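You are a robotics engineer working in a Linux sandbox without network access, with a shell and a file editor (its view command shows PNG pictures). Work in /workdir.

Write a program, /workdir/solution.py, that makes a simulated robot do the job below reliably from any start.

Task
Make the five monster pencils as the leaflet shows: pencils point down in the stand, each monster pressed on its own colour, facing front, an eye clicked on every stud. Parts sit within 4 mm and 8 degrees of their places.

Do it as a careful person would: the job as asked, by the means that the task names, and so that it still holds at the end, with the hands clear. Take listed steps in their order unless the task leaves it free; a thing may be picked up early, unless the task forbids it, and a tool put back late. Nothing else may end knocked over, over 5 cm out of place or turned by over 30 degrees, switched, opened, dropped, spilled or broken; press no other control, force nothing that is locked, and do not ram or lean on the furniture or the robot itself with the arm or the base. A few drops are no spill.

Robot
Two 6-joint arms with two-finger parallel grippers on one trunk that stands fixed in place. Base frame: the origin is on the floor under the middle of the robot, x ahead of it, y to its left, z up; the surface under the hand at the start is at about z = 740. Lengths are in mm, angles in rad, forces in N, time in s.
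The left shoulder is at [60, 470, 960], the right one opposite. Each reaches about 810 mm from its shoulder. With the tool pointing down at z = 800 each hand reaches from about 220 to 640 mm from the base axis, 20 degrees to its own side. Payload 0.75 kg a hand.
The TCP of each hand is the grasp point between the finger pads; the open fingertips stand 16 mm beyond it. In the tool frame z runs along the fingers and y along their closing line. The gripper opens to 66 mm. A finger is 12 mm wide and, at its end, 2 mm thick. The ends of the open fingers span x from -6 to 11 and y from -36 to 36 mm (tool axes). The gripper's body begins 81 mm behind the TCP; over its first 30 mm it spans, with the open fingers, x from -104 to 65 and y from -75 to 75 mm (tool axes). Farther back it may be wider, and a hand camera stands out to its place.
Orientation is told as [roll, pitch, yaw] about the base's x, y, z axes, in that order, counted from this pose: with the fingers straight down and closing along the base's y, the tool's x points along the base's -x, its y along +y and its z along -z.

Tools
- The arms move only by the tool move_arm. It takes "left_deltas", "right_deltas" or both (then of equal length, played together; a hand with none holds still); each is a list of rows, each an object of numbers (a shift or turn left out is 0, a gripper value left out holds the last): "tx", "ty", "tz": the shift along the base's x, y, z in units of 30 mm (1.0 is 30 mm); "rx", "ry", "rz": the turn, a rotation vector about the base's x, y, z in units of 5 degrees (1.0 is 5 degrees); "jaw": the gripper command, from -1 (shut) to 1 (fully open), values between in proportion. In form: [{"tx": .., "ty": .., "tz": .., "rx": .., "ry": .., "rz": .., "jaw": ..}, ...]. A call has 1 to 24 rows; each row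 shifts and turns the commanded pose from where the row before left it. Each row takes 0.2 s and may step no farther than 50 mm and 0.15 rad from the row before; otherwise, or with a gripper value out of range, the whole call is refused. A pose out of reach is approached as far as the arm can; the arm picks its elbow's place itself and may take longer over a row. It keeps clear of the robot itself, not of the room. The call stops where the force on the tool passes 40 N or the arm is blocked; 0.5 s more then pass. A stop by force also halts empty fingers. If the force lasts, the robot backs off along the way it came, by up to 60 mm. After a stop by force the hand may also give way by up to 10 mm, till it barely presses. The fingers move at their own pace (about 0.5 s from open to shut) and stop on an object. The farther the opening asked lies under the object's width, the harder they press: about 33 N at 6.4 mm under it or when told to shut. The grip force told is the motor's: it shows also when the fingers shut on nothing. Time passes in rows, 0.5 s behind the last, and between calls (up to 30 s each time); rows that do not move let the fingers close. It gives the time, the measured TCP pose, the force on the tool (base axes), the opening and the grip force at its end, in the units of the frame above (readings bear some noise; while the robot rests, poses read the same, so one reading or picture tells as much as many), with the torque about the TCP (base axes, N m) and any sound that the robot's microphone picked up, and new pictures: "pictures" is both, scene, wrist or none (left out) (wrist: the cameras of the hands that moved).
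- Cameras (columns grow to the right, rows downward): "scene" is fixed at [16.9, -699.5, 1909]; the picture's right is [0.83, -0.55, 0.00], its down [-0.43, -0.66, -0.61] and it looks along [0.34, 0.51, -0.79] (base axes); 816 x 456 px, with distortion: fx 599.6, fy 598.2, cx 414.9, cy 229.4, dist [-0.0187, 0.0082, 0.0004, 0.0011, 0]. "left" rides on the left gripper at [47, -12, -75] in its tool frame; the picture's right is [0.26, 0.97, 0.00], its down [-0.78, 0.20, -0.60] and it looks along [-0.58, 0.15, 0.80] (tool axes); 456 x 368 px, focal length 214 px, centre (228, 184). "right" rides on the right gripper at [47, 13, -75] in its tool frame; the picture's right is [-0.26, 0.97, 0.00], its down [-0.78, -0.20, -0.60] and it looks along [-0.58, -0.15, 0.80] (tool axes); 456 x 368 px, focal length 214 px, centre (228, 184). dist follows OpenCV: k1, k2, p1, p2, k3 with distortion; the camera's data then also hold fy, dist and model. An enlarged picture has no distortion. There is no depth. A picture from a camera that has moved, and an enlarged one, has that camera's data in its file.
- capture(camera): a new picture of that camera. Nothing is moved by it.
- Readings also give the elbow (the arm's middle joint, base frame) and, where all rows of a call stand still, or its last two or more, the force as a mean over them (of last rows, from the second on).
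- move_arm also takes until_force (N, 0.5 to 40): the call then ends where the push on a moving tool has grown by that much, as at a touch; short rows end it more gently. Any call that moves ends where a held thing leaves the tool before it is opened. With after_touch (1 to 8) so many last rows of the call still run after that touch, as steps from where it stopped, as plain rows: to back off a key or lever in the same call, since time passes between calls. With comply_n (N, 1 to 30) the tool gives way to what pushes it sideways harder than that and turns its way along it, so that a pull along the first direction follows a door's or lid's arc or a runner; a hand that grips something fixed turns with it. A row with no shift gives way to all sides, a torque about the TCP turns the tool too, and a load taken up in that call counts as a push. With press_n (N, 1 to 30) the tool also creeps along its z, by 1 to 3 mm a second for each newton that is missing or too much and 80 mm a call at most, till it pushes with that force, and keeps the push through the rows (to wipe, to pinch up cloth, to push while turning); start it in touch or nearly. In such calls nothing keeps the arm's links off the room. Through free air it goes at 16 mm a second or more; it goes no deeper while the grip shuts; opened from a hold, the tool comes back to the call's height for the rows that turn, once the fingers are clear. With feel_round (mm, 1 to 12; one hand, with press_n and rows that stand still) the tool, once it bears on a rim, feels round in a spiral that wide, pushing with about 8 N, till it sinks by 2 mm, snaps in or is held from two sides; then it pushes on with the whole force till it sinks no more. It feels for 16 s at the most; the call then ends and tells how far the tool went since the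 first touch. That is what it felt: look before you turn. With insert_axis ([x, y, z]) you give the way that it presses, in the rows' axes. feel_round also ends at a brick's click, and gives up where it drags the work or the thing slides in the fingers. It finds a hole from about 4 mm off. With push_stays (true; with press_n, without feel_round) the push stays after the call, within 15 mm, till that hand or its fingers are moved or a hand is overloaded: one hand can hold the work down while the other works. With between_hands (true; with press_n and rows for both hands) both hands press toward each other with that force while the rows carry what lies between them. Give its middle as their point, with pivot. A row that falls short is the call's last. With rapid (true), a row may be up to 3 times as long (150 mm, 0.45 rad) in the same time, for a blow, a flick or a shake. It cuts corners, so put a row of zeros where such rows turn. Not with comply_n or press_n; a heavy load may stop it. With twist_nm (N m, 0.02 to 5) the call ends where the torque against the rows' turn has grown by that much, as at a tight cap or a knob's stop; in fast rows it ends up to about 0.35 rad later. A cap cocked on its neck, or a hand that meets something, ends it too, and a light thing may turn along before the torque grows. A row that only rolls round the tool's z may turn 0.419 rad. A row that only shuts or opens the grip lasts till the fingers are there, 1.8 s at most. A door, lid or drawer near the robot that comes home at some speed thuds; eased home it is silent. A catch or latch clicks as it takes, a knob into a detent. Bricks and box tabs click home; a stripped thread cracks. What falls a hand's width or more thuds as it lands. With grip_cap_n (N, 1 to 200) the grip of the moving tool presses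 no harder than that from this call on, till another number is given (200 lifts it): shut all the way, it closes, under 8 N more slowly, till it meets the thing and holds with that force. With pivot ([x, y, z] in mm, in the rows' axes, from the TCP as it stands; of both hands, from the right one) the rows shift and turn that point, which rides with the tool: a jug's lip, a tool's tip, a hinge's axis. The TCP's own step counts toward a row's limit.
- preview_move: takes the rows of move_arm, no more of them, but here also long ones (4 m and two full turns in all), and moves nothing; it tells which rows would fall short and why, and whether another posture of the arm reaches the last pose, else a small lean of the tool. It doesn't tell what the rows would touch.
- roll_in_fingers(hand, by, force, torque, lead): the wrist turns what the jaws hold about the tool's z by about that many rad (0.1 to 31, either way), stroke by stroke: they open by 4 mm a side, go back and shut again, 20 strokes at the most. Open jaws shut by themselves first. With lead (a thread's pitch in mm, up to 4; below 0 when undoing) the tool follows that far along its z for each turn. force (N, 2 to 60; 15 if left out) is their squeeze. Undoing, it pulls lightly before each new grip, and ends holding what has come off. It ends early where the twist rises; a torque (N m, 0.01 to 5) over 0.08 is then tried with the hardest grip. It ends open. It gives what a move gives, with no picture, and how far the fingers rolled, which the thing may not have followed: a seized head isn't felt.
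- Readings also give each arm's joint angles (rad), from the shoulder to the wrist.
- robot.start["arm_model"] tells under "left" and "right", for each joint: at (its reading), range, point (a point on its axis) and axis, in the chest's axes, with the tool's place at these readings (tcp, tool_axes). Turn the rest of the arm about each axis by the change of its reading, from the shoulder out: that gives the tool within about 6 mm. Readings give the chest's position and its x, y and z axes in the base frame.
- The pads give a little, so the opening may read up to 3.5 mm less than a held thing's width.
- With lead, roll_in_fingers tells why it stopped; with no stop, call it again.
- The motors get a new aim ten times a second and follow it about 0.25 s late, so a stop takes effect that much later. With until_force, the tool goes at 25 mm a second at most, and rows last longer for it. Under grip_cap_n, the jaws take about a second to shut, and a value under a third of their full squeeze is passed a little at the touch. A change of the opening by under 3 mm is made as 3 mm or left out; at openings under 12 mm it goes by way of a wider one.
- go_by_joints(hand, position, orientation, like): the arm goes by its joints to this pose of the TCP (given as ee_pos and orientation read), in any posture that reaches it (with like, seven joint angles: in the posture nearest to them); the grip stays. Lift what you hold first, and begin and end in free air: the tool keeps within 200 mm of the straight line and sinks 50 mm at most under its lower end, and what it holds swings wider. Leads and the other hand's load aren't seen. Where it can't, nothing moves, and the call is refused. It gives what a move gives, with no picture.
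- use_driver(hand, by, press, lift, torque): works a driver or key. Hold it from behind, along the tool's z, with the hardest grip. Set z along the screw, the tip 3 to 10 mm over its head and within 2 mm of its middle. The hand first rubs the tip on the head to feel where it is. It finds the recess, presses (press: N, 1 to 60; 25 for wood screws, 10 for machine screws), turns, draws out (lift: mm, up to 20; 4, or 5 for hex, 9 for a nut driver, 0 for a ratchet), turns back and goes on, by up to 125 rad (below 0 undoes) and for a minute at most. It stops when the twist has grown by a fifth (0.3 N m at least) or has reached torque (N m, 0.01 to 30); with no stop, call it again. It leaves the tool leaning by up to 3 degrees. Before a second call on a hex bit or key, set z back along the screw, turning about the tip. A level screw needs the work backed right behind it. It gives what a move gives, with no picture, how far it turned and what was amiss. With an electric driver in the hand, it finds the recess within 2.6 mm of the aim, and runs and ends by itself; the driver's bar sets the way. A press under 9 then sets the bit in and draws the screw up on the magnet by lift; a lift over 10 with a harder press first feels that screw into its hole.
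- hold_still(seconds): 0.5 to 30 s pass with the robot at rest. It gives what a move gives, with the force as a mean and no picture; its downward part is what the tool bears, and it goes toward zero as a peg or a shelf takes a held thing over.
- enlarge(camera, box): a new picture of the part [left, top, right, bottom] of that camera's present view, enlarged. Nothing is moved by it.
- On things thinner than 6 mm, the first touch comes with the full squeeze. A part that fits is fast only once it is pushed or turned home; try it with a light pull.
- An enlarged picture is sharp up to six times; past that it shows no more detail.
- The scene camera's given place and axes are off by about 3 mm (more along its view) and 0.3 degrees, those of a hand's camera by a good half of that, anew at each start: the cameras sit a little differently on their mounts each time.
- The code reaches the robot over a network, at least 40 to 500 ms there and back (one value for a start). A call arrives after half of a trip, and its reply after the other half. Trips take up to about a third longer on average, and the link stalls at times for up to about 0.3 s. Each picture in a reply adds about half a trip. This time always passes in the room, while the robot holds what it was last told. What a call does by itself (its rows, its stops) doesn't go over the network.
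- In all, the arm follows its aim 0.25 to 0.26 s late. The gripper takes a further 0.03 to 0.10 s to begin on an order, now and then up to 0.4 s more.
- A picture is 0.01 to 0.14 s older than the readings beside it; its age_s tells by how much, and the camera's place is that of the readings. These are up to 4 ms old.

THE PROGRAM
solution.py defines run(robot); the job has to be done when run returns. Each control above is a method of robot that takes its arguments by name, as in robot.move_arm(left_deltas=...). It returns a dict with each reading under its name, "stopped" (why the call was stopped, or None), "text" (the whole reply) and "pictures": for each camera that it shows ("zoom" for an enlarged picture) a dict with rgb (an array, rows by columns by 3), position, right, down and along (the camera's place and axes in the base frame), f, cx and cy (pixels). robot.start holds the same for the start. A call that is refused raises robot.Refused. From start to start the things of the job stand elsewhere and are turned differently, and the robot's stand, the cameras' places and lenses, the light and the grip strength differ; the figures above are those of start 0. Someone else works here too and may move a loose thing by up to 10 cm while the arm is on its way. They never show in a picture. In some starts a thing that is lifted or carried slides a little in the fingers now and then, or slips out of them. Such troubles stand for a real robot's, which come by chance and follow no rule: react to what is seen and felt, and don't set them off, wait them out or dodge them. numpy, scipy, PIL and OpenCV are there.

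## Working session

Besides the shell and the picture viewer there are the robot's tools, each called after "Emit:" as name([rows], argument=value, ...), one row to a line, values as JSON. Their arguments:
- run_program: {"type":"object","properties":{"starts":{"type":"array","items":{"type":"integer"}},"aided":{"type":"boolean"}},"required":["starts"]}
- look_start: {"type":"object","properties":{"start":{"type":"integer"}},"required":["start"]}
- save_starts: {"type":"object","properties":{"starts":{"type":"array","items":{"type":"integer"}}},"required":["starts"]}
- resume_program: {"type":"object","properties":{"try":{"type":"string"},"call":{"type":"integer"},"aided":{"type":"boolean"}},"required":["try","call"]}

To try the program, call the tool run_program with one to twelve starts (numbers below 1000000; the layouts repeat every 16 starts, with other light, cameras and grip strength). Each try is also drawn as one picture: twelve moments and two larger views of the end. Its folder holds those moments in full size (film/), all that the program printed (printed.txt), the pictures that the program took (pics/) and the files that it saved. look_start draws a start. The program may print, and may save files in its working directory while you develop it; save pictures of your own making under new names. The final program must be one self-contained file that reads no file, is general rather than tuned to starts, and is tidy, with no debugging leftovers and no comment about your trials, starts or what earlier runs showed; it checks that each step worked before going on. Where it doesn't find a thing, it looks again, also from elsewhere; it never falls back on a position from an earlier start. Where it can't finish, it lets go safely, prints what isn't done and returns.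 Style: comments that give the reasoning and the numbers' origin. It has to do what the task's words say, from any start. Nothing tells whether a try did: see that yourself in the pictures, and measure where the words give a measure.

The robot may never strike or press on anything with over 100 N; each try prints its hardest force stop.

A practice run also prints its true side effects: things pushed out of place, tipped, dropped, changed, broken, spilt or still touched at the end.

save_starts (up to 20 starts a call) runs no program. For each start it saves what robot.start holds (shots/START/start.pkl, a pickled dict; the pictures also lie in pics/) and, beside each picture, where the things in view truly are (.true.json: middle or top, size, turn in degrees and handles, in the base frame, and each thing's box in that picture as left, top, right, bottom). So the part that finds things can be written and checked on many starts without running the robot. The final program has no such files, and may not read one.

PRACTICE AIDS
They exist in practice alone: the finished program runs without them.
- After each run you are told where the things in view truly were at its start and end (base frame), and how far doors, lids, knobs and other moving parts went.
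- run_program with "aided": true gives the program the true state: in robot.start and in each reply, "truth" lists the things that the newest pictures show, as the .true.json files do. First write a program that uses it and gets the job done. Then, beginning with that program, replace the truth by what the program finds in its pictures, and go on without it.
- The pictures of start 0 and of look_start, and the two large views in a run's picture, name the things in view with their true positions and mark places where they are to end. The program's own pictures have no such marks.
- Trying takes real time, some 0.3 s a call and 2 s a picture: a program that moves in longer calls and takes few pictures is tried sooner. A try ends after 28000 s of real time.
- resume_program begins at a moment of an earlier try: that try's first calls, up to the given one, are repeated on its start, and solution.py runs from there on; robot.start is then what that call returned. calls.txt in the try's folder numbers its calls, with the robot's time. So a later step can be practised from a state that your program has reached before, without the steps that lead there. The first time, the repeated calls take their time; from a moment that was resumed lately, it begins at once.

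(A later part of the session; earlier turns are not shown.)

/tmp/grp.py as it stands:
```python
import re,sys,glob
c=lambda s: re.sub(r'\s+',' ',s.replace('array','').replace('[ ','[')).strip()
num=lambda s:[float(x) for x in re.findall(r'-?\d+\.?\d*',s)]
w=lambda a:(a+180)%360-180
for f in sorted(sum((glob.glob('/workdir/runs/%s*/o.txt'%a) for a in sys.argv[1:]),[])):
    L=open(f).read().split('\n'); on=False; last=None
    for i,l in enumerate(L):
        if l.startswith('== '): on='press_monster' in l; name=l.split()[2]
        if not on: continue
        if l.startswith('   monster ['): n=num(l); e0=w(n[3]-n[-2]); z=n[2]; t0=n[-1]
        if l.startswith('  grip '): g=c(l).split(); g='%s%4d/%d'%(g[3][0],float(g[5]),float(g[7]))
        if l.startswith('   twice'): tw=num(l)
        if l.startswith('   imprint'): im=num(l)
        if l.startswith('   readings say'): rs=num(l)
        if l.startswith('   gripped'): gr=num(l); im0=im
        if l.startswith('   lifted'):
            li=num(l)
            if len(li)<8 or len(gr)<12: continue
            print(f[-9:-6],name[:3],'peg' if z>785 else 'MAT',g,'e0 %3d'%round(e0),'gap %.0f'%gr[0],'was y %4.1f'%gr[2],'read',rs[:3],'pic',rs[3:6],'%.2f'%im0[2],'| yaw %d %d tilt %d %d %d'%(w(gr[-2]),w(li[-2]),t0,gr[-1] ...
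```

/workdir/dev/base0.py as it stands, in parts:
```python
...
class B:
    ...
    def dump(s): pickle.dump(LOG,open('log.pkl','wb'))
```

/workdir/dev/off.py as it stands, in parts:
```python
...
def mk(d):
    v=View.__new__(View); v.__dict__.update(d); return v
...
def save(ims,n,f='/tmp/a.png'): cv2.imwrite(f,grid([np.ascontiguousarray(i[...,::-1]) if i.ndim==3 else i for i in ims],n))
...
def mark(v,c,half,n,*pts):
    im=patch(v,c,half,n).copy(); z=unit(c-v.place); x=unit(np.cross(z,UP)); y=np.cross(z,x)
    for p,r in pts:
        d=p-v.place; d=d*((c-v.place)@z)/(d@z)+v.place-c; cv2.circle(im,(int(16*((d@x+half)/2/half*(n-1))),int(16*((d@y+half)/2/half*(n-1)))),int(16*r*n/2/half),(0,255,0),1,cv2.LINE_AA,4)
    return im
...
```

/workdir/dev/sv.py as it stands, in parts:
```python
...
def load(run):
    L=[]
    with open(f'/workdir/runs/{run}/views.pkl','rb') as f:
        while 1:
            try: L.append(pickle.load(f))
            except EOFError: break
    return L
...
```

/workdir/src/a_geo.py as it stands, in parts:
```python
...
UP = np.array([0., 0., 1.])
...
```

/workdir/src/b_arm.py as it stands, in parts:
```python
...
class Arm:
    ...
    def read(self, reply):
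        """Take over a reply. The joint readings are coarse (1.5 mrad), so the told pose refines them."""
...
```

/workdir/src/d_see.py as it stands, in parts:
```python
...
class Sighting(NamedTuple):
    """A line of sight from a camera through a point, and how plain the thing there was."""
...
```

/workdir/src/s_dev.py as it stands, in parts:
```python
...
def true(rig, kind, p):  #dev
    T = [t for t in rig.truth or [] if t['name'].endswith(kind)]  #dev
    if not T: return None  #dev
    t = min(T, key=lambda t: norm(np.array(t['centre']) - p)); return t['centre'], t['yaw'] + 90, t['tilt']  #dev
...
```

```bash
cd /workdir; cat > /tmp/pk.py <<'E'
exec(open('/workdir/dev/off.py').read())
L=[]
with open('/workdir/runs/%s/peeks.pkl'%sys.argv[1],'rb') as f:
    while 1:
        try: L.append(pickle.load(f))
        except EOFError: break
print([l[0] for l in L])
ims=[]
for k in eval(sys.argv[2]):
    col,socket,place,axes,neck,foot,shaft,d=L[k]; v=mk(d)
    fp=Sighting(*foot).point; sp=Sighting(*shaft).point
    ims.append(mark(v,neck+22*UP,40,300,(fp,1.),(sp,1.)))
save(ims,4)
E
python3 /tmp/pk.py 043_start209 "[2,3,4,5,8,9,10,11,12,13,14,15]"
```

```text
Traceback (most recent call last):
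  File "/tmp/pk.py", line 1, in <module>
    exec(open('/workdir/dev/off.py').read())
    ~~~~^^^^^^^^^^^^^^^^^^^^^^^^^^^^^^^^^^^^
  File "<string>", line 2, in <module>
  File "<string>", line 10, in <module>
  File "/tmp/grp.py", line 8, in <module>
    if l.startswith('== '): on='press_monster' in l; name=l.split()[2]
                                                          ~~~~~~~~~^^^
IndexError: list index out of range
```

```bash
cd /workdir; mv /tmp/grp.py /tmp/grip_log.py; python3 /tmp/pk.py 043_start209 "[2,3,4,5,8,9,10,11,12,13,14,15]" | cut -c1-100
```

```text
['green', 'green', 'purple', 'purple', 'purple', 'purple', 'purple', 'purple', 'purple', 'purple', '
```

View /tmp/a.png

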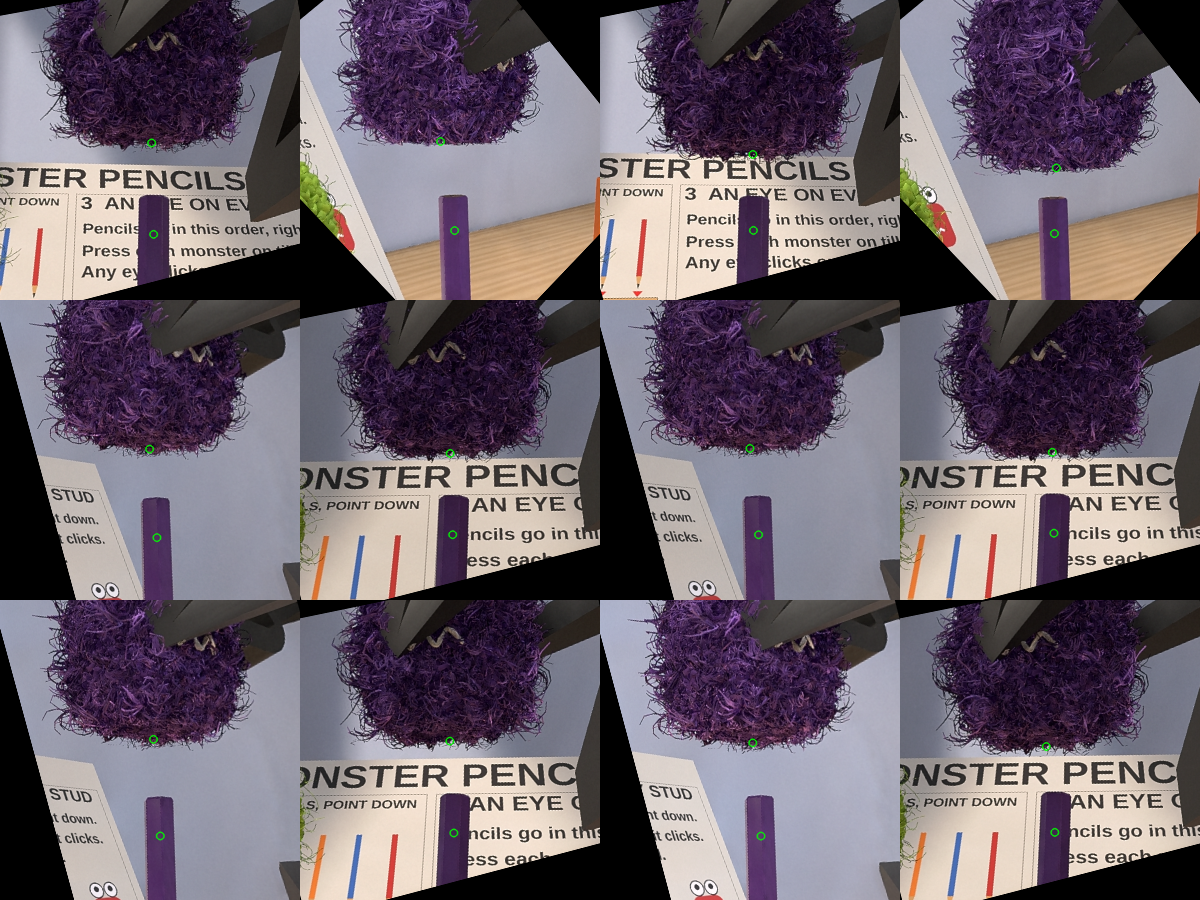

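```bash
cd /workdir; cat > /tmp/st.py <<'E'
import re,sys,glob,numpy as np
c=lambda s: re.sub(r'\s+',' ',s.replace('array','').replace('[ ','[')).strip()
num=lambda s:[float(x) for x in re.findall(r'-?\d+\.?\d*',s)]
R=[]
for f in sorted(glob.glob('/workdir/runs/0[34]*/o.txt')):
    L=open(f).read().split('\n'); on=False; so=[]
    if not any('socket is' in l for l in L): continue
    for i,l in enumerate(L):
        if l.startswith('== '): on='press_monster' in l; name=l.split()[2]
        if not on: continue
        if l.startswith('  grip '): az=num(l)[0]; tilt=num(l)[1]; arm=l.split()[3]; cum=np.zeros(2); k=0
        if l.startswith('   socket ['):
            n=num(l); so.append(n[-2]>.8 and n[-1]>.3)
        if 'socket is' in l: cum=cum+num(l)[:2]
        if l.startswith('   hover'): h=num(l)
        if l.startswith('   BLOCKED') or '   CLICK' in l:
            j=i-1
            while not L[j].startswith('    down'): j-=1
            q=j
            while L[q-1].startswith('    down'): q-=1
            D=[num(x) for x in L[q:j+1]]
            z=[d for d in D if d[2]<1.5] or D[-1:]
            R.append((f.split('/')[-2],name,arm,az,tilt,k,'CLICK' in l,*h[:2],*(np.array(h[3:5])+z[0][:2]),*cum,sum(so),D[-1][2])); so=[]; k+=1
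import pickle; pickle.dump(R,open('/tmp/R.pkl','wb'))
print(len(R),sorted({r[0] for r in R}))
import cv2
cols=['green','purple','orange','blue','red']
im=np.full((600,1500,3),255,np.uint8)
for r in R:
    k=cols.index(r[1]); wide=int(abs(abs(r[3])-90)<45)
    x,y=r[9:11]; p=(int(k*300+150-y*35),int(wide*300+150-x*35))
    cv2.circle(im,p,5,(0,160,0) if r[6] else (0,0,255),-1 if r[6] else 1)
for k in range(5):
    for w in (0,1):
        cv2.circle(im,(k*300+150,w*300+150),35,(0,0,0),1);cv2.circle(im,(k*300+150,w*300+150),70,(160,160,160),1); cv2.putText(im,cols[k]+(' depth' if w else ' width'),(k*300+5,w*300+15),0,0.5,(0,0,0))
cv2.imwrite('/tmp/a.png',im)
for w in (0,1):
  for kk in range(6):
    s=[r[6] for r in R if r[5]==kk and int(abs(abs(r[3])-90)<45)==w and not ('209' in r[0] and r[1]=='purple')]; print(w,kk,sum(s),len(s))
E
python3 /tmp/st.py
```

```text
154 ['039_start144', '039_start148', '039_start151', '039_start155', '040_start160', '040_start165', '040_start167', '040_start171', '043_start209', '043_start210', '043_start214', '043_start223']
0 0 10 17
0 1 0 7
0 2 1 7
0 3 2 5
0 4 2 3
0 5 0 1
1 0 25 47
1 1 9 21
1 2 3 12
1 3 4 8
1 4 2 3
1 5 0 0
```

View /tmp/a.png

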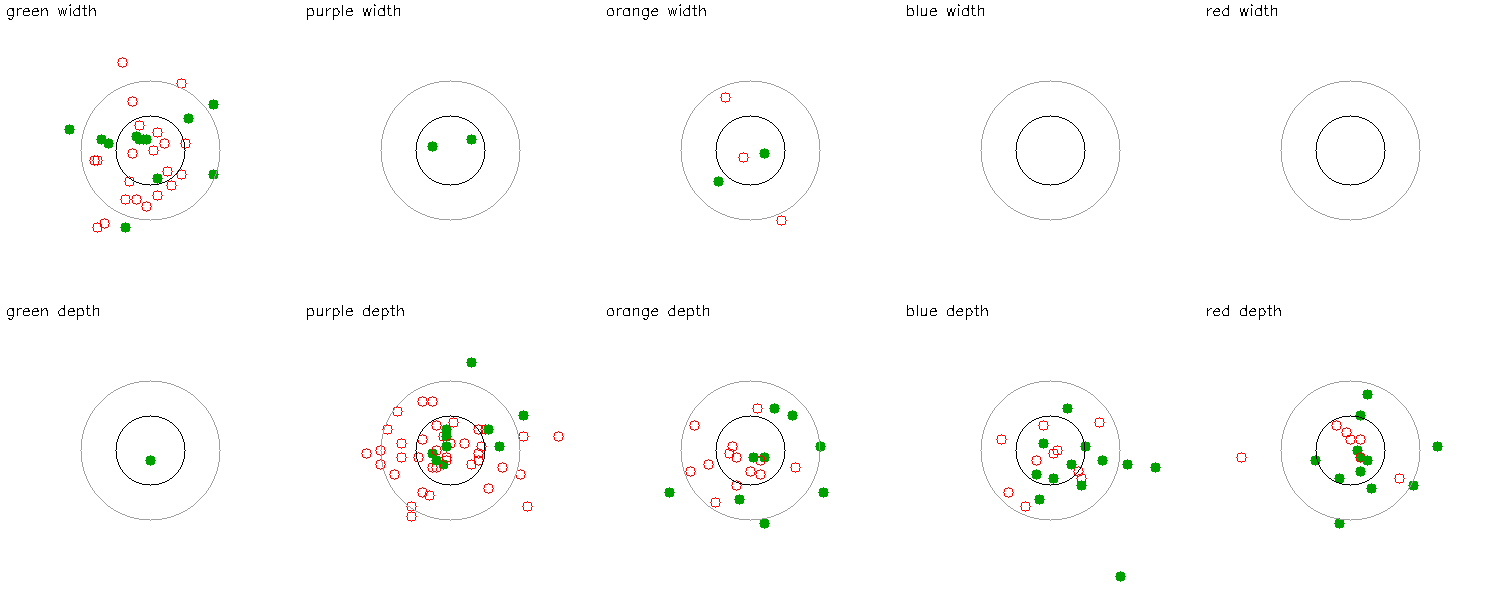

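```bash
cd /workdir; cat > /tmp/ey.py <<'E'
import re,sys,glob,numpy as np
c=lambda s: re.sub(r'\s+',' ',s.replace('array','').replace('[ ','[')).strip()
num=lambda s:[float(x) for x in re.findall(r'-?\d+\.?\d*',s)]
for f in sorted(sum((glob.glob('/workdir/runs/%s*/o.txt'%a) for a in sys.argv[1:]),[])):
    L=open(f).read().split('\n'); on=False
    for i,l in enumerate(L):
        try:
            if l.startswith('== '): on='press_eye' in l; name=l.split()[2]; hv=[]; im=[]
            if not on: continue
            if l.startswith('  grip '): g=num(l); arm=l.split()[3][0]; im=[]; hv=[]
            if l.startswith('   eye '): e=num(l); eerr=(e[3]-e[-2]+180)%360-180
            if l.startswith('   imprint'): im.append('%.1f,%.1f/%.2f'%tuple(num(l)[:3]))
            if l.startswith('   gripped'): gr=num(l)[-2:]
            if l.startswith('   hover'): h=num(l); hv.append('%d/%d'%(h[7],h[8]) if len(h)>9 else '?')
            if l.startswith('   left '):
                n=num(l); print(f[-9:-6],name[:3],arm,'az%4d t%2d sl%4d'%(g[0],g[1],100*g[2] if abs(g[2])<1 else g[2]),'see%3d'%eerr,'grip',gr,'hov',' '.join(hv),'| m %d e %d  d=%d'%(n[-7],n[-2],n[-2]-n[-7]),' '.join(im[:3]))
        except Exception as x: print('??',x)
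E
python3 /tmp/ey.py 040 043 | cut -c1-150
```

```text
160 gre l az -40 t36 sl   0 see  0 grip [0.0, 0.0] hov 0/1 | m 0 e -1  d=-1 -0.9,-0.5/0.57 0.0,0.0/0.63
160 pur l az -10 t44 sl   0 see  0 grip [0.0, 0.0] hov -1/0 | m 1 e -1  d=-2 -1.4,-0.5/0.72 0.0,0.0/0.54
160 pur l az -50 t28 sl   0 see  0 grip [1.0, 0.0] hov 1/1 | m 1 e -1  d=-2 -0.5,-0.3/0.61 0.0,0.0/0.64
160 ora r az  40 t52 sl   0 see  0 grip [2.0, 0.0] hov 3/1 | m -4 e -6  d=-2 1.4,-0.2/0.65 0.0,0.0/0.55
160 ora r az  50 t44 sl   0 see  0 grip [0.0, 0.0] hov -1/1 | m -3 e -1  d=2 0.2,-0.9/0.84 -0.2,0.0/0.46
160 blu r az  10 t44 sl   0 see-61 grip [0.8, -0.3] hov ? | m 4 e -2  d=-6 1.0,-0.5/0.68 0.0,0.0/0.55
160 red r az -10 t44 sl   0 see-44 grip [0.4, 0.2] hov ? | m -3 e -2  d=1 0.2,-0.5/0.58 0.0,0.0/0.52
160 red r az  50 t36 sl   0 see  1 grip [-2.0, 1.0] hov -2/2 | m -3 e 1  d=4 -1.0,-1.0/0.85 0.0,0.0/0.66
165 gre l az -40 t20 sl   0 see  0 grip [-3.0, 1.0] hov -3/1 | m 2 e 5  d=3 1.0,-1.2/0.61 0.0,0.0/0.49
165 pur l az -20 t44 sl   0 see -1 grip [0.0, 0.0] hov 0/1 | m 0 e 0  d=0 1.6,-0.7/0.53 0.0,0.0/0.52
165 pur l az -40 t20 sl   5 see  0 grip [1.0, 0.0] hov 1/1 | m 1 e 0  d=-1 1.9,-0.3/0.80 0.0,0.0/0.62
165 ora r az  40 t52 sl   0 see  0 grip [1.0, 0.0] hov 2/1 | m 7 e -2  d=-9 -0.2,-0.7/0.83 0.0,0.0/0.54
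165 ora r az  50 t52 sl   0 see  0 grip [-1.0, 1.0] hov -1/1 | m 8 e 3  d=-5 0.9,-0.3/0.66 0.0,0.0/0.36
165 blu r az  20 t44 sl   0 see  0 grip [-1.0, 0.0] hov 0/1 | m 5 e 2  d=-3 -0.3,-0.3/0.64 0.0,0.0/0.62
165 red r az  20 t44 sl   0 see-23 grip [-0.1, -0.6] hov ? | m -1 e 1  d=2 -0.3,-0.9/0.59 0.0,0.0/0.46
165 red r az  50 t36 sl   0 see 89 grip [0.1, -0.7] hov ? | m 7 e 1  d=-6 0.3,-0.7/0.75 0.0,0.0/0.21
167 gre l az -30 t12 sl   0 see  1 grip [-359.0, 0.0] hov 2/2 | m -1 e -3  d=-2 -1.2,-0.3/0.70 0.0,0.2/0.41
167 pur l az -30 t20 sl   0 see  0 grip [0.0, 0.0] hov 0/1 | m -4 e 1  d=5 -0.5,-0.5/0.74 0.0,0.0/0.41
167 pur l az -80 t12 sl   8 see  0 grip [1.0, 0.0] hov 1/2 | m -4 e 1  d=5 0.7,-0.2/0.62 0.0,0.0/0.52
167 ora r az  30 t36 sl   0 see  0 grip [1.0, 0.0] hov 1/0 | m -6 e -3  d=3 0.5,-0.3/0.69 0.0,0.0/0.68
167 ora r az  50 t28 sl   0 see  0 grip [-363.0, 1.0] hov -5/4 | m -13 e 0  d=13 -0.5,-0.9/0.65 -0.3,0.3/0.50
167 blu r az  80 t12 sl -11 see 31 grip [-0.5, -1.9] hov ? | m 5 e 1  d=-4 -0.2,-0.2/0.64 0.0,0.0/0.71
167 red r az 100 t12 sl -11 see 31 grip [2.0, 0.0] hov 1/2 | m -2 e -3  d=-1 0.3,0.2/0.61 0.0,0.0/0.72
167 red r az 130 t44 sl   0 see 31 grip [-0.3, -0.5] hov ? | m -4 e -4  d=0 0.0,-0.7/0.75 0.0,0.0/0.73
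171 gre l az -20 t20 sl   0 see  0 grip [3.0, 1.0] hov 3/1 | m 1 e 0  d=-1 -1.0,-0.2/0.66 0.2,0.0/0.45
171 pur l az -40 t36 sl   0 see  0 grip [-2.0, 0.0] hov -2/1 -2/1 | m -1 e 3  d=4 -1.6,-0.7/0.48 0.0,0.0/0.45 0.0,0.0/0.41
171 pur l az -50 t36 sl   0 see  0 grip [4.0, 1.0] hov 4/1 | m -1 e -4  d=-3 -1.2,-0.9/0.46 0.0,0.0/0.64
171 ora l az  10 t44 sl   0 see  0 grip [-356.0, 1.0] hov 4/1 4/1 | m 1 e -4  d=-5 -1.6,-0.5/0.47 0.0,0.0/0.42 0.0,0.0/0.43
171 ora l az -50 t44 sl   0 see-162 grip [-1.5, -1.4] hov ? | m 0 e -5  d=-5 -2.6,-0.5/0.50 0.0,0.0/0.57
171 blu r az  40 t52 sl   0 see  0 grip [1.0, 0.0] hov 1/1 | m -1 e -2  d=-1 0.3,-0.5/0.77 -0.2,0.0/0.54
171 red r az  20 t52 sl   0 see-146 grip [0.1, -0.2] hov ? | m 2 e -2  d=-4 -0.3,-0.5/0.67 0.0,0.0/0.58
171 red r az  50 t44 sl   0 see  0 grip [-2.0, 1.0] hov -5/1 -5/1 -5/1 -5/1 | m 2 e 4  d=2 0.5,-0.7/0.83 -0.7,0.7/0.57 -0.7,0.7/0.57
209 gre l az -50 t44 sl   0 see -1 grip [0.0, 0.0] hov 0/1 | m 3 e 3  d=0 -0.7,-0.5/0.36 0.0,0.0/0.40
209 pur l az -40 t36 sl   0 see  0 grip [-4.0, 1.0] hov -4/0 -4/0 | m -1 e 1  d=2 -2.1,-0.7/0.45 0.0,0.0/0.36 0.0,0.0/0.34
209 pur l az -40 t20 sl   5 see -1 grip [6.0, 9.0] hov 6/7 | m -1 e -7  d=-6 -1.6,-1.6/0.43 0.0,0.0/0.46 0.0,0.0/0.50
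209 ora r az  30 t44 sl   0 see -1 grip [0.0, 0.0] hov 0/2 0/2 | m 4 e 4  d=0 -0.2,-0.3/0.57 0.0,0.0/0.39 0.0,0.0/0.38
209 ora r az  50 t44 sl   0 see  0 grip [-1.0, 0.0] hov -2/2 | m 3 e 5  d=2 -0.3,-0.5/0.68 0.0,0.0/0.35
209 blu r az  50 t36 sl   0 see  0 grip [-1.0, 1.0] hov -1/1 | m 1 e 1  d=0 0.2,0.2/0.88 0.0,0.0/0.58
209 red r az   0 t28 sl   0 see-23 grip [0.1, -0.4] hov ? | m -2 e 0  d=2 0.0,-0.5/0.63 0.0,0.0/0.52
209 red r az  50 t12 sl -11 see 10 grip [-0.5, -1.0] hov ? | m -2 e 0  d=2 -0.5,-0.2/0.78 0.0,0.0/0.78
210 gre l az -20 t28 sl   0 see  0 grip [0.0, 1.0] hov 0/2 | m 1 e 0  d=-1 -0.9,-0.3/0.68 0.0,0.0/0.58
210 pur l az -40 t36 sl   0 see  0 grip [-2.0, 0.0] hov -2/1 | m -2 e 0  d=2 -0.9,-0.5/0.60 0.0,0.0/0.52
210 pur l az -50 t36 sl   0 see  0 grip [4.0, 0.0] hov 3/1 3/1 | m -2 e -7  d=-5 -1.2,-0.7/0.49 0.0,0.0/0.55 0.0,0.0/0.57
210 ora r az  40 t52 sl   0 see  0 grip [0.0, 0.0] hov 1/1 | m -2 e -4  d=-2 -0.5,-1.0/0.85 0.0,0.2/0.63
210 ora l az -50 t28 sl   0 see  0 grip [2.0, 1.0] hov 2/1 | m -2 e -4  d=-2 -0.7,-0.3/0.53 0.0,0.0/0.40
210 blu r az  10 t36 sl   0 see-40 grip [0.0, 0.4] hov ? | m 0 e -4  d=-4 -0.2,-0.7/0.65 0.0,0.0/0.60
210 red r az -10 t36 sl   0 see-24 grip [-0.2, -0.7] hov ? | m 0 e -4  d=-4 0.2,-0.9/0.53 0.0,0.0/0.62
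214 gre l az -30 t20 sl   0 see  0 grip [0.0, 0.0] hov 0/0 | m 0 e 1  d=1 0.0,0.0/0.84 0.0,0.0/0.69
214 pur l az -40 t20 sl   0 see  0 grip [0.0, 0.0] hov 0/1 | m -1 e -2  d=-1 0.2,0.2/0.65 -0.2,0.0/0.47
214 pur l az-130 t28 sl   0 see  0 grip [-3.0, 2.0] hov -3/2 | m 1 e 6  d=5 0.5,-0.3/0.37 -0.2,-0.2/0.19
214 ora l az -30 t36 sl   0 see  0 grip [1.0, 0.0] hov 0/0 | m 3 e 3  d=0 0.3,-0.9/0.65 0.0,0.0/0.48
214 ora l az -40 t20 sl   5 see  0 grip [3.0, 2.0] hov 6/3 6/4 | m 10 e -4  d=-14 1.4,-0.9/0.50 0.0,0.2/0.28 0.0,0.2/0.26
214 blu r az  40 t52 sl   0 see  0 grip [1.0, 0.0] hov 1/1 | m 0 e -1  d=-1 0.9,-0.9/0.80 0.0,0.0/0.57
214 red l az -40 t44 sl   0 see-94 grip [1.6, -1.2] hov ? | m -4 e -1  d=3 1.0,-1.6/0.52 0.0,0.2/0.36
223 gre l az -20 t12 sl  -3 see  0 grip [-1.0, 5.0] hov -1/5 -1/5 -1/5 -2/4 | m 1 e 2  d=1 1.0,-1.4/0.47 -0.2,0.0/0.23 -0.2,0.0/0.27
223 pur l az -40 t20 sl   0 see  0 grip [0.0, 1.0] hov 0/1 | m 2 e 2  d=0 -1.0,-0.2/0.73 0.0,0.0/0.62
223 pur l az -40 t20 sl   5 see  1 grip [-358.0, 0.0] hov 2/0 3/0 3/0 2/1 | m 2 e -6  d=-8 0.2,-0.3/0.59 0.0,0.2/0.46 0.0,0.2/0.46
223 ora l az -90 t12 sl   8 see  0 grip [0.0, 0.0] hov 0/1 | m -2 e -2  d=0 0.7,-0.2/0.60 0.0,0.0/0.60
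223 ora l az -50 t12 sl  11 see  1 grip [1.0, 0.0] hov 1/1 0/1 | m -2 e -4  d=-2 -0.2,0.2/0.67 0.0,0.0/0.54 0.0,0.0/0.52
223 blu r az  40 t44 sl   0 see  0 grip [1.0, 0.0] hov 1/1 | m 2 e 2  d=0 -0.5,-0.5/0.82 0.0,0.0/0.82
223 red r az  30 t36 sl   0 see 98 grip [-1.2, -0.7] hov ? | m 20 e 2  d=-18 -0.3,-0.9/0.84 0.0,0.2/0.60
223 red r az  50 t36 sl   0 see 85 grip [-1.5, -1.5] hov ? | m 13 e 3  d=-10 -0.5,-0.9/0.83 0.0,0.0/0.64
```

```bash
cd /workdir; ls runs/043_start223 | grep -v ck_; grep -n "has eye\|   monster \[\|^== \|   left \|    turn" runs/043_start223/o.txt | sed "s/array//g; s/  */ /g; s/('T', (/T/g; s/\[ /[/g" | tail -62 | cut -c1-170
```

```text
calls.txt
film
film.png
imprints.pkl
o.txt
over.pkl
over167.pkl
over1774.pkl
peeks.pkl
pics
printed.txt
solution.py
views.pkl
1045:== press_eye green monster time 2504.9
1050: monster [431.1 244.9 928.2] 1.76 pair 1.71 scores 0.85 0.41 0.53 miss 0.26 lean [0.7 -4.5] ([428.0, 241.0, 929.0], 1.0, 5)
1093:== turn_front green monster time 2604.7
1098: monster [431.8 243.7 928.6] 0.69 pair 1.76 scores 0.77 0.37 0.58 miss 0.03 lean [-0.7 -3.8] ([428.0, 241.0, 929.0], 1.0, 5)
1100:== press_eye green monster time 2623.0
1105: monster [431.8 244. 928.5] 0.95 pair 0.69 scores 0.82 0.37 0.57 miss 0.1 lean [-0.1 -4.1] ([428.0, 241.0, 929.0], 1.0, 5)
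1216: left [-2.6 -1.8 -1.6] 1.13 T[8.4, 4.3, -1.4]), -1, 4) ([428.0, 242.0, 929.0], 1.0, 4) ([428.0, 240.0, 961.0], 2.0, 4)
1218:== press_eye purple monster time 2808.9
1223: monster [440.7 183.9 927.2] 2.24 pair -0.71 scores 0.75 0.43 0.43 miss 0.0 lean [-0. -1.3] ([435.0, 181.0, 929.0], 1.0, 5)
1273: left [0.6 0.3 0.2] 0.95 T[4.3, 1.9, 0.5]), 1, 4) ([434.0, 183.0, 929.0], 2.0, 4) ([436.0, 171.0, 960.0], 2.0, 4)
1275:== press_eye purple monster time 2926.7
1280: monster [440.2 185.4 928.7] 2.38 pair 8.24 scores 0.64 0.57 0.42 miss 0.26 lean [-0. -1.] ([434.0, 183.0, 929.0], 2.0, 4)
1322:== turn_front purple monster time 3057.7
1327: monster [439.5 185. 929. ] 1.47 pair 8.38 scores 0.67 0.5 0.43 miss 0.04 lean [0.3 -2. ] ([434.0, 182.0, 929.0], 1.0, 4)
1328: has eye 0.59 0.48 4.37 9.42 ([436.0, 170.0, 960.0], 2.0, 4)
1330:== press_eye purple monster time 3086.1
1335: monster [440.3 184.6 928.7] 2.15 pair 3.47 scores 0.62 0.53 0.41 miss 0.15 lean [-0. -1.2] ([434.0, 182.0, 929.0], 1.0, 4)
1451: left [-1.5 0.1 -0.8] 0.81 T[7.3, 0.8, -0.8]), 8, 5) ([434.0, 191.0, 929.0], 2.0, 5) ([435.0, 203.0, 960.0], -6.0, 5)
1453:== press_eye orange monster time 3266.3
1458: monster [416.6 118.3 927.2] 0.46 pair 1.81 scores 0.72 0.39 0.71 miss 0.63 lean [-0. -1.9] ([414.0, 116.0, 929.0], -1.0, 5)
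1630:== turn_front orange monster time 3564.3
1635: monster [417.5 118.2 927.8] -2.76 pair -5.54 scores 0.74 0.37 0.6 miss 0.16 lean [-0.6 -2.8] ([415.0, 115.0, 929.0], -4.0, 4)
1637:== press_eye orange monster time 3592.4
1642: monster [418.1 117.9 927.4] -2.8 pair -4.76 scores 0.88 0.35 0.68 miss 0.16 lean [-0. -2.] ([415.0, 115.0, 929.0], -4.0, 4)
1657:== press_eye orange monster time 3653.2
1662: monster [416.9 117.8 928. ] -3.75 pair -4.8 scores 0.58 0.36 0.67 miss 0.12 lean [-0.6 -3. ] ([415.0, 115.0, 929.0], -4.0, 4)
1684:== press_eye orange monster time 3764.8
1731: left [0.5 -0.5 0.2] 0.65 T[4.2, 0.9, -0.7]), -2, 4) ([414.0, 118.0, 929.0], -2.0, 4) ([410.0, 107.0, 960.0], -2.0, 4)
1733:== press_eye orange monster time 3872.8
1738: monster [415.3 120.7 928.2] -2.43 pair -5.75 scores 0.67 0.53 0.62 miss 0.25 lean [-0.5 -2.3] ([414.0, 118.0, 929.0], -2.0, 4)
1807: left [-0. 1.1 -0.6] 0.84 T[4.6, 0.1, 1.6]), 2, 4) ([414.0, 122.0, 929.0], -2.0, 4) ([410.0, 134.0, 960.0], -4.0, 4)
1809:== press_eye blue monster time 4015.2
1814: monster [424.3 52.2 928.6] 2.84 pair 0.91 scores 0.94 0.54 0.42 miss 0.47 lean [-0. -2.] ([420.0, 49.0, 929.0], 1.0, 2)
1867: left [-1.8 0.1 -2.4] 1.05 T[11. , 6.7, -0.4]), 2, 3) ([419.0, 49.0, 929.0], 2.0, 3) ([416.0, 48.0, 961.0], 2.0, 3)
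1869:== press_eye red monster time 4137.2
1874: monster [436.9 -2.7 927.9] 19.1 pair 19.61 scores 0.65 0.28 0.33 miss 0.72 lean [-0.2 0.6] ([432.0, -7.0, 929.0], 19.0, 4)
1958: left [0.1 -1. -0.6] 1.22 False ([432.0, -7.0, 929.0], 20.0, 4) ([415.0, 48.0, 961.0], 2.0, 3)
1960:== press_eye red monster time 4303.6
1965: monster [436.6 -2.6 929.1] 19.87 pair 17.1 scores 0.63 0.39 0.32 miss 0.77 lean [-0.3 0.9] ([432.0, -7.0, 929.0], 20.0, 4)
2056: left [-5.6 -5. -7.1] 0.67 False ([431.0, -7.0, 929.0], 13.0, 4) ([414.0, 48.0, 961.0], 3.0, 3)
2058:== check_finished green monster time 4494.2
2064: monster [434. 244. 928.9] 0.72 pair 0.95 scores 0.55 0.66 0.55 miss 0.32 lean [-0.1 -4.4] ([429.0, 241.0, 929.0], 1.0, 5)
2065: has eye 0.72 0.67 1.76 9.32 ([429.0, 239.0, 960.0], 2.0, 5)
2067:== check_finished purple monster time 4523.2
2072: monster [443. 193. 927.2] 2.5 pair 0.15 scores 0.51 0.53 0.4 miss 0.84 lean [0.2 2.9] ([435.0, 191.0, 929.0], 1.0, 5)
2073: has eye 0.77 0.72 1.45 8.37 ([436.0, 181.0, 961.0], 1.0, 5)
2074: has eye 0.55 0.62 -6.04 8.49 ([436.0, 203.0, 960.0], -7.0, 5)
2076:== check_finished orange monster time 4542.9
2081: monster [414. 126. 930.4] -0.02 pair -0.43 scores 0.7 0.76 0.66 miss 0.1 lean [0. 1.2] ([414.0, 123.0, 929.0], -1.0, 4)
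2082: has eye 0.75 0.66 -4.56 9.84 ([410.0, 113.0, 961.0], -2.0, 4)
2083: has eye 0.67 0.6 -3.48 10.13 ([410.0, 135.0, 960.0], -4.0, 4)
2085:== check_finished blue monster time 4562.9
2090: monster [418.5 52. 930.5] 4.19 pair 2.84 scores 0.61 0.89 0.4 miss 0.2 lean [-0.1 -2. ] ([417.0, 49.0, 929.0], 3.0, 3)
2091: has eye 0.81 0.65 1.91 9.67 ([414.0, 48.0, 961.0], 3.0, 3)
2093:== check_finished red monster time 4576.8
2098: monster [438.5 -4. 929.5] 11.24 pair 13.87 scores 0.57 0.42 0.33 miss 0.83 lean [-0.1 0.9] ([431.0, -7.0, 929.0], 13.0, 4)
2099: has eye 0.81 0.64 11.13 8.98 ([414.0, 48.0, 961.0], 3.0, 3)
2100: has eye 0.51 0.65 22.6 8.69 ([414.0, 48.0, 961.0], 3.0, 3)
2113: turn [0.3 -0.1 -0.1] [0.1 -0.2 0.3] [9.2 7.7 0.1]
2125: monster [432.2 1.2 928.5] -0.9 pair -1.72 scores 0.85 0.63 0.35 miss 0.98 lean [0.6 3.2] ([428.0, -4.0, 929.0], 1.0, 4)
2126: has eye 0.86 0.42 -2.12 9.32 ([414.0, 48.0, 961.0], 3.0, 3)
2127: has eye 0.79 0.51 9.63 9.14 ([414.0, 48.0, 961.0], 3.0, 3)
```

```bash
cd /workdir; python3 - <<'E'
import json,glob
for n in (0,1,2,5):
    for f in sorted(glob.glob('shots/%d/**/*scene*.true.json'%n,recursive=True))[:1]:
        T=json.load(open(f)); T=T if isinstance(T,list) else T.get('things',T)
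        print(n,[(t['name'],t.get('yaw')) for t in T if 'eye' in t['name']])
print(T[0]); print([t for t in T if 'eye' in t['name']][0])
E
cat > /tmp/lf.py <<'E'
exec(open('/workdir/dev/off.py').read())
V=[mk(d) for d in pickle.load(open('/workdir/runs/043_start223/over.pkl','rb'))]
L=[]
with open('/workdir/runs/043_start209/peeks.pkl','rb') as f:
    while 1:
        try: L.append(pickle.load(f))
        except EOFError: break
save([V[k].rgb for k in range(len(V)) if V[k].axes[2,2]>-0.6][:6],3)
E
python3 /tmp/lf.py; ls start0/pics
```

```text
0 [('snap-on eye', -98.0), ('snap-on eye', -107.0), ('snap-on eye', -126.0), ('snap-on eye', -97.0), ('snap-on eye', -126.0), ('snap-on eye', -50.0)]
1 [('snap-on eye', -65.0), ('snap-on eye', -107.0), ('snap-on eye', -126.0), ('snap-on eye', -97.0), ('snap-on eye', -126.0), ('snap-on eye', -50.0)]
2 [('snap-on eye', -65.0), ('snap-on eye', -107.0), ('snap-on eye', -126.0), ('snap-on eye', -97.0), ('snap-on eye', -150.0), ('snap-on eye', -50.0)]
5 [('snap-on eye', 112.0), ('snap-on eye', -107.0), ('snap-on eye', -126.0), ('snap-on eye', -97.0), ('snap-on eye', -126.0), ('snap-on eye', -50.0)]
{'name': 'class pencil', 'centre': [507.0, 397.0, 767.0], 'size': [8.0, 7.0, 175.0], 'yaw': -90.0, 'tilt': 90, 'foot_top_z': [763.0, 770.0], 'box': [354, 147, 388, 159]}
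{'name': 'snap-on eye', 'centre': [419.0, -56.0, 758.0], 'size': [19.0, 21.0, 19.0], 'yaw': 112.0, 'tilt': 0, 'foot_top_z': [749.0, 768.0], 'box': [395, 299, 405, 311]}
000_left.json
000_left.png
000_right.json
000_right.png
000_scene.json
000_scene.png
```

View /tmp/a.png

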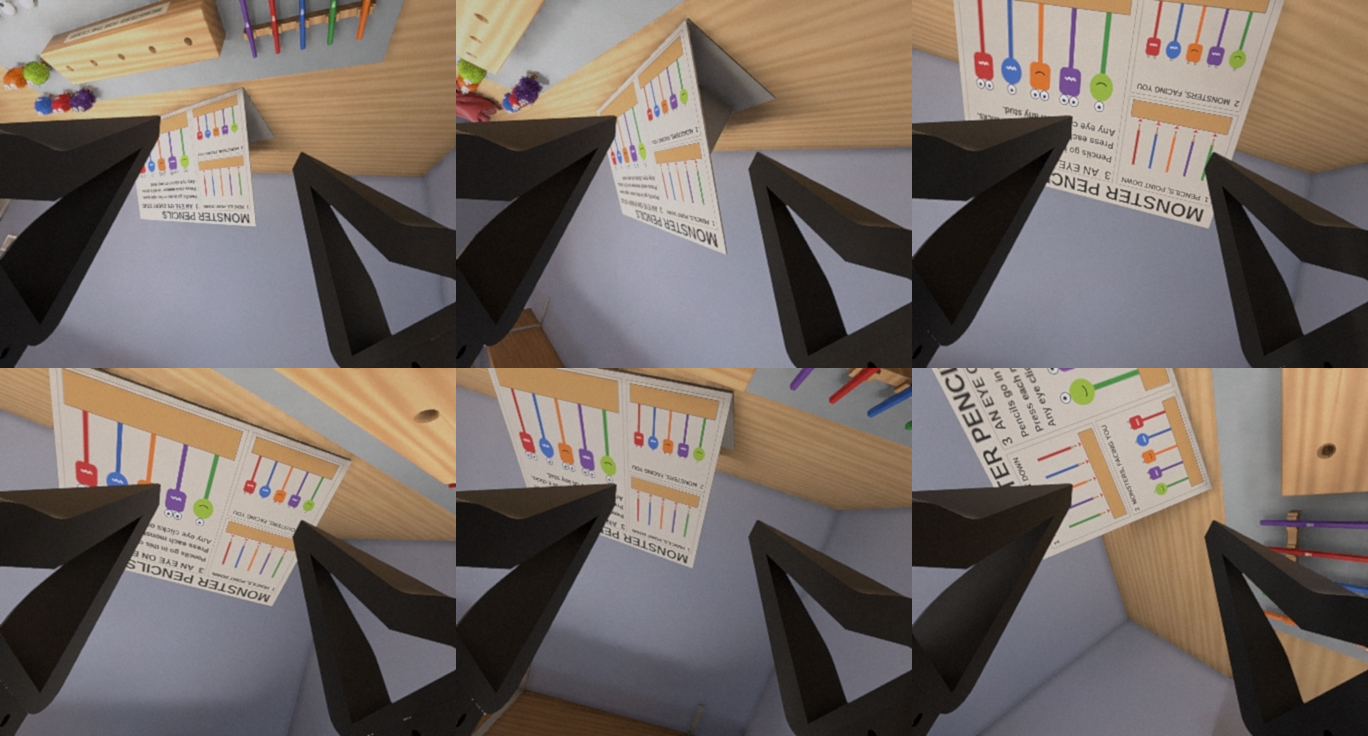

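```bash
cd /workdir; cat > /tmp/ey2.py <<'E'
import re,sys
c=lambda s: re.sub(r'\s+',' ',s.replace('array','').replace('[ ','[').replace("('T', (",'T')).strip()
def show(run,col,k):
    L=open('/workdir/runs/%s/o.txt'%run).read().split('\n'); n=-1; name=''
    for i,l in enumerate(L):
        if l.startswith('== '): name=l.split()[2]
        if l.startswith('   left ') and name==col:
            n+=1
            if n==k:
                j=i
                while not L[j].startswith('   hover'): j-=1
                q=j
                while not L[q].startswith('   monster ['): q-=1
                print('#####',run,col,k); print(c(L[q])[:160])
                for x in L[j:i+1]:
                    if not x.startswith(('    draw','   imprint','    >>')): print(c(x)[:150])
show('043_start214','orange',1); show('040_start167','orange',1); show('040_start165','orange',0); show('043_start223','red',1)
E
python3 /tmp/ey2.py
```

```text
##### 043_start214 orange 1
monster [473.6 116.4 930. ] 3.5 pair 5.01 scores 0.84 0.57 0.75 miss 0.47 lean [-0.1 -2.4] ([479.0, 115.0, 929.0], 3.0, 3)
hover 0 [0. 0. 0.] T[0.4, 0.2, -0.2]), 6, 4) T[-2.7, -0.4, -0.8]), 0, 3)
down [-0.4 0.4 28.8] [-2.2 -2.4 -0.2] lag 4.11 [2.7 -2.3 4.1]
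down [0.2 -0.2 25.6] [-2.2 -2.4 -0.2] lag 5.46 [0.8 -0.5 3.6]
down [-0.3 0.2 18.9] [-1.6 -1.7 -0.2] lag 4.53 [-0.9 1.4 3.7]
down [-0.8 0.5 13.3] [-1.1 -1.2 -0.2] lag 4.44 [-5.4 5.5 -1.7]
down [-0.7 0.4 12.9] [-1.1 -1.1 -0.2] lag 5.67 [-4.8 3.6 -0.4]
down [-0. -0.1 8.8] [-0.8 -0.7 0.2] lag 2.99 [-8.1 8.3 -3.7]
down [1.1 -0.1 9. ] [-0.7 -1. -0.1] lag 4.46 [-0.9 -0.3 2.3]
down [-0.3 0.5 6.9] [-0.3 -0.6 -0.1] lag 3.47 [-5.9 5.2 -1.1]
down [-1. -0.5 5.2] [-0.2 -0.5 -0.1] lag 3.92 [-6.2 6.7 -1.4]
down [0.4 0.1 4.7] [-0.1 -0.7 0.4] lag 5.01 [-4.1 5.2 0.5]
down [0.2 -0.1 4.3] [0. -0.6 0.2] lag 6.04 [-8.9 7.2 0.6]
down [0.5 -0.3 4.1] [0.1 -0.7 -0.1] lag 7.18 [-6.1 5.8 2.5]
down [0.9 -0.1 3.1] [0.2 -0.7 0.2] lag 8.11 [-2.8 4.1 4.3]
down [-0.6 -0. 0.3] [0.4 -0.1 0.4] lag 8.07 [-4.4 4.6 4. ]
down [-0.4 -0.1 0.5] [0.4 -0.2 0.1] lag 9.58 [-7.7 7.2 3.8]
down [1.3 -1.1 0.2] [0.5 -0.1 0.2] lag 8.18 [-7.5 8.2 4. ]
down [1.4 -0.5 0.1] [0.8 -0.2 0.1] lag 9.65 [3.2 -1.8 11.1]
down [0.3 0.4 -0.7] [0.9 0.1 0.6] lag 11.24 [-3. 4.3 9.5]
at T[0.5, -0.3, -1.8]), 6, 7) T[-2.7, -2.4, 0.2]), -13, 3)
press [0.2 -0.1 -0.9] [0.8 0.2 0.4] lag 13.92 [1.6 -1.3 15.5]
press [0.1 -0.6 -0.9] [0.8 0.2 0.2] lag 16.46 [-4.8 5.1 13.5]
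press [0.1 -0.6 -1. ] [0.8 0.1 -0. ] lag 19.15 [-4. 3. 15.4]
press [0.2 -0.6 -1.1] [0.9 0.1 -0. ] lag 21.78 [-3.1 3.5 18.7]
press [0.9 0.4 -1.2] [1. 0.1 0.5] lag 24.26 [-5.9 7.1 18.9]
press [1. -0.4 -1.3] [0.9 0. 0.3] lag 26.51 [-8.8 9.8 20.1]
press [1.1 -0.9 -1.3] [0.9 0.1 0. ] lag 28.76 [-6.2 6.8 22.9]
press [-0.2 -1.8 -1.6] [0.7 0.4 0.1] lag 31.22 [-3.4 3.5 28.9]
CLICK [-0.2 -1.8 -1.6]
relaxed [479.6 124.4 959.1] 3.68 [0.7 -1.7 6.2] 17.1 T[0.6, 0.4, -1.9]), 7, 6)
opened [0.5 0.7 -0.9] 23.1 T[-1.4, -0.6, -1.9]), 8, 4)
left [-0.3 0.2 -0.2] 1.0 T[-1.4, -0.6, -1.9]), 8, 4) ([482.0, 115.0, 929.0], 10.0, 4) ([481.0, 125.0, 961.0], -4.0, 4)
##### 040_start167 orange 1
monster [431. 148.3 928.3] -2.48 pair 0.1 scores 0.86 0.38 0.57 miss 0.89 lean [-0.1 -2. ] ([430.0, 146.0, 929.0], -3.0, 3)
hover 1 [-0. 0. 0.] T[3.6, 3.9, 0.8]), -5, 4) T[-1.8, 3.9, -1.2]), 6, 4)
down [-0.4 -1.4 16.4] [0.9 -1.1 -0.4] lag -4.82 [3.2 3.6 3.1]
down [-0.4 -0.2 16.5] [1.2 -1.4 -0.4] lag -1.97 [-0.2 0.2 2.5]
down [0.4 1.3 15.3] [1.3 -1.7 -0.1] lag -0.39 [-3.3 -4.3 -0.9]
down [0. 0.5 10.9] [0.9 -1.5 -0.3] lag -0.32 [-0.7 -1.7 2.1]
down [-0.9 -0.5 7.3] [0.7 -1.2 -0.2] lag 0.78 [1. 0.1 3.3]
down [0.5 -1. 7. ] [0.7 -1.4 -0.7] lag 0.46 [-1.5 -2.4 2.8]
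down [0.2 0.7 7. ] [0.8 -1.4 -0.3] lag -0.29 [-6.5 -9.3 0.2]
down [0.2 0.9 7. ] [0.8 -1.4 -0.3] lag -0.5 [-1.3 -0.8 4. ]
down [-1.2 1. 3.2] [0.9 -1. -0.3] lag 0.93 [-0.2 1.9 4.3]
down [-1.1 0.9 3. ] [0.9 -1. -0.2] lag 2.27 [-1.6 -0.5 5.3]
down [-0.2 0.3 2.7] [0.7 -1.3 -0.2] lag 3.44 [0.9 1.4 6.9]
down [0.2 -0. 2.5] [0.6 -1.2 -0. ] lag 4.73 [-3.4 -3.3 6.7]
down [0.5 0.2 2.3] [0.8 -1.2 -0.1] lag 5.88 [-4.4 -7.3 6.7]
at T[2.6, 3.8, 0.8]), -4, 5) T[-1.8, 5.9, -0.2]), 8, 4)
press [0.2 0.5 2. ] [0.7 -0.8 -0.3] lag 6.58 [0.1 0.8 9.7]
press [0.5 0.8 1.2] [0.7 -0.9 -0.2] lag 8.42 [-1.4 -1.5 11.4]
CLICK [0.5 0.8 1.2]
relaxed [412.9 20.6 961. ] -0.35 [4.6 7.7 5.8] 17.2 T[2.9, 3.6, 1. ]), -4, 5)
opened [-1.3 -0.9 -1.8] 23.2 T[2.9, 4.6, -0. ]), 0, 4)
left [-0.1 -2. -1.3] 1.31 T[2.9, 4.6, -0. ]), 0, 4) ([416.0, 25.0, 929.0], -13.0, 4) ([410.0, 16.0, 961.0], 0.0, 4)
##### 040_start165 orange 0
monster [531.2 198.9 925.4] 2.18 pair 1.67 scores 0.84 0.37 0.72 miss 0.81 lean [-0. -1.9] ([535.0, 196.0, 929.0], 2.0, 5)
hover 0 [-0. 0. 0.] T[-2. , -2.1, -0.4]), 2, 1) T[-6.6, -1.5, -3.4]), -5, 4)
down [-0.3 0.5 20.2] [1.1 -1.3 -0.1] lag -1.71 [4. 4. 1.5]
down [-0.9 -0.5 17.6] [0.9 -1. -0.2] lag 0.36 [0.9 0.8 1.5]
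down [-0.7 -0.8 17.3] [0.8 -1.1 -0.2] lag 2.31 [-6.3 -9.5 0.2]
down [-0.9 0.3 15.8] [0.8 -0.8 -0.2] lag 2.76 [-8.3 -13.2 -2.5]
down [0.9 -0.6 14.2] [0.7 -1. -0.8] lag 2.44 [-6.3 -10.8 -0.2]
down [-0. 0.5 13.3] [0.9 -0.8 -0.6] lag 3.07 [-3.6 -3.5 2.1]
down [0.8 -0. 10.9] [0.6 -0.9 -0.7] lag 2.9 [-0.7 -3.5 2.2]
down [-1.1 -0.2 6.1] [-0.1 -0.3 -0.3] lag 2.88 [-6.2 -8.5 0.3]
down [-0.5 -0.7 4.7] [-0. -0. -0.7] lag 2.91 [-8.5 -12.6 -0.7]
down [-0.1 -0.6 3.8] [-0.4 -0.3 -0.5] lag 3.15 [-7.7 -11. -0.1]
down [0. 0.1 3.6] [-0.2 -0.2 -0.6] lag 3.61 [-6.3 -9.3 1.3]
down [0.1 0.9 3.6] [0.1 -0.2 -0.6] lag 4.34 [-4.7 -5.9 2.2]
down [0.8 0.8 3.4] [-0. -0.5 -0.5] lag 4.9 [-1.5 -2.9 2.8]
down [0. 1.1 2.8] [0.1 -0.2 -0.5] lag 5.91 [-3. -2.3 5.9]
down [-0.2 0.8 2.8] [-0.1 -0.2 -0.8] lag 6.82 [-4.5 -6.2 5.5]
down [-0.5 0.4 2.5] [-0.5 -0.2 -0.6] lag 7.76 [-4.8 -5.7 6.9]
at T[-3. , -1.5, -0.3]), 2, 5) T[-5.6, -2.5, -2.4]), -6, 5)
press [-1.1 1.5 2.2] [-0. 0.2 -0.8] lag 8.78 [-8.6 -9.2 6.5]
press [-1. 1.7 1.9] [-0.6 -0.2 -0.3] lag 10.04 [-5.9 -4.2 9.8]
press [-0.5 2. 1.5] [-0.3 -0.1 -0.4] lag 11.16 [-6.7 -5.7 10.5]
press [0. 2.2 0.9] [0.1 0.1 -0.6] lag 12.27 [-1.3 3.5 15.6]
CLICK [0. 2.2 0.9]
relaxed [506.1 84.6 958.6] 0.88 [-3.9 -3.4 2.5] 17.2 T[-2.9, -2.4, -0.4]), 2, 5)
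opened [0.1 -0.1 -0.2] 23.2 T[-2.9, -1.4, -1.4]), 2, 4)
left [1. -1.7 -0.1] 0.75 T[-2.9, -0.4, -1.4]), 3, 4) ([514.0, 73.0, 929.0], 7.0, 4) ([509.0, 85.0, 960.0], -2.0, 4)
##### 043_start223 red 1
monster [436.6 -2.6 929.1] 19.87 pair 17.1 scores 0.63 0.39 0.32 miss 0.77 lean [-0.3 0.9] ([432.0, -7.0, 929.0], 20.0, 4)
hover 1 [0. 0. 0.] False T[6.1, 7.3, -1.4]), 0, 4)
down [-0.4 -1.2 25.2] [1.8 -1.8 0.1] lag -1.73 [-9.6 -10.8 -4.5]
down [0. 0. 22.8] [1.6 -1.8 0.1] lag -1.37 [-9.1 -10. -3.1]
down [0.5 0.3 18.5] [1.3 -1.5 0.1] lag -1.75 [-7.5 -9.1 -0.8]
down [0.1 0.4 14.4] [0.9 -1. -0.2] lag -1.22 [-5.8 -7.2 -0.2]
down [-0.5 -0.1 10.5] [0.4 -0.8 0.2] lag -1.89 [-8.5 -9.6 -2.4]
down [0.2 0.5 8.5] [0.3 -0.5 -0.1] lag -3.0 [-10.6 -10.8 -2.8]
down [0.3 0.6 8.6] [0.3 -0.5 -0.1] lag -3.04 [-3. -3.7 0.1]
down [-0.6 -0.2 7.9] [0. -0.2 0.1] lag -3.38 [-9.4 -11.2 -3.4]
down [0.4 0.6 9.1] [0. -0.3 -0. ] lag -4.03 [0.1 -0.1 1.9]
down [-0.3 -0.2 8.5] [-0.2 -0.1 0.1] lag -4.12 [-8.1 -8.1 -2.5]
down [-0.2 -0.1 7.2] [-0.3 0. 0.1] lag -3.51 [-6.6 -5.9 -0.6]
down [0.7 -0.6 6.1] [-0.5 -0.2 0.1] lag -2.79 [-7.6 -9.2 -0.9]
down [1. 0.1 5.7] [-0.4 -0.2 0. ] lag -2.04 [-9.3 -10.5 -1.2]
down [0.6 0.5 5.3] [-0.4 -0. 0. ] lag -1.27 [-6.8 -7.4 1. ]
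down [-0.1 0.9 4.7] [-0.4 0.1 -0.1] lag -0.2 [-7.2 -9. 2.4]
down [-0.2 0.7 4.2] [-0.7 0.1 -0.1] lag 0.61 [-8.3 -10.2 2.3]
down [-0.4 0.9 2.3] [-0.9 0.2 0.1] lag 0.93 [-3.1 -3.5 5.4]
down [0.2 1. 2.2] [-0.9 0. 0. ] lag 2.28 [2. 0.9 8.2]
down [0.3 0.6 2. ] [-1. -0. 0.1] lag 3.61 [-3.2 -3.7 7.7]
at False T[5.1, 6.3, -0.4]), 11, 4)
press [0.8 -0.2 1.7] [-1.1 0.3 -0.3] lag 5.21 [-7.2 -8.1 9.6]
press [1. -0.3 0.8] [-1.1 0.4 -0.2] lag 6.93 [-1.4 -1.7 12.4]
CLICK [1. -0.3 0.8]
relaxed [444.5 -7.9 971.2] 20.81 [-9.7 -9.3 -3.4] 17.0 False
opened [-0.1 0.9 0.5] 23.3 False
left [-5.6 -5. -7.1] 0.67 False ([431.0, -7.0, 929.0], 13.0, 4) ([414.0, 48.0, 961.0], 3.0, 3)
```

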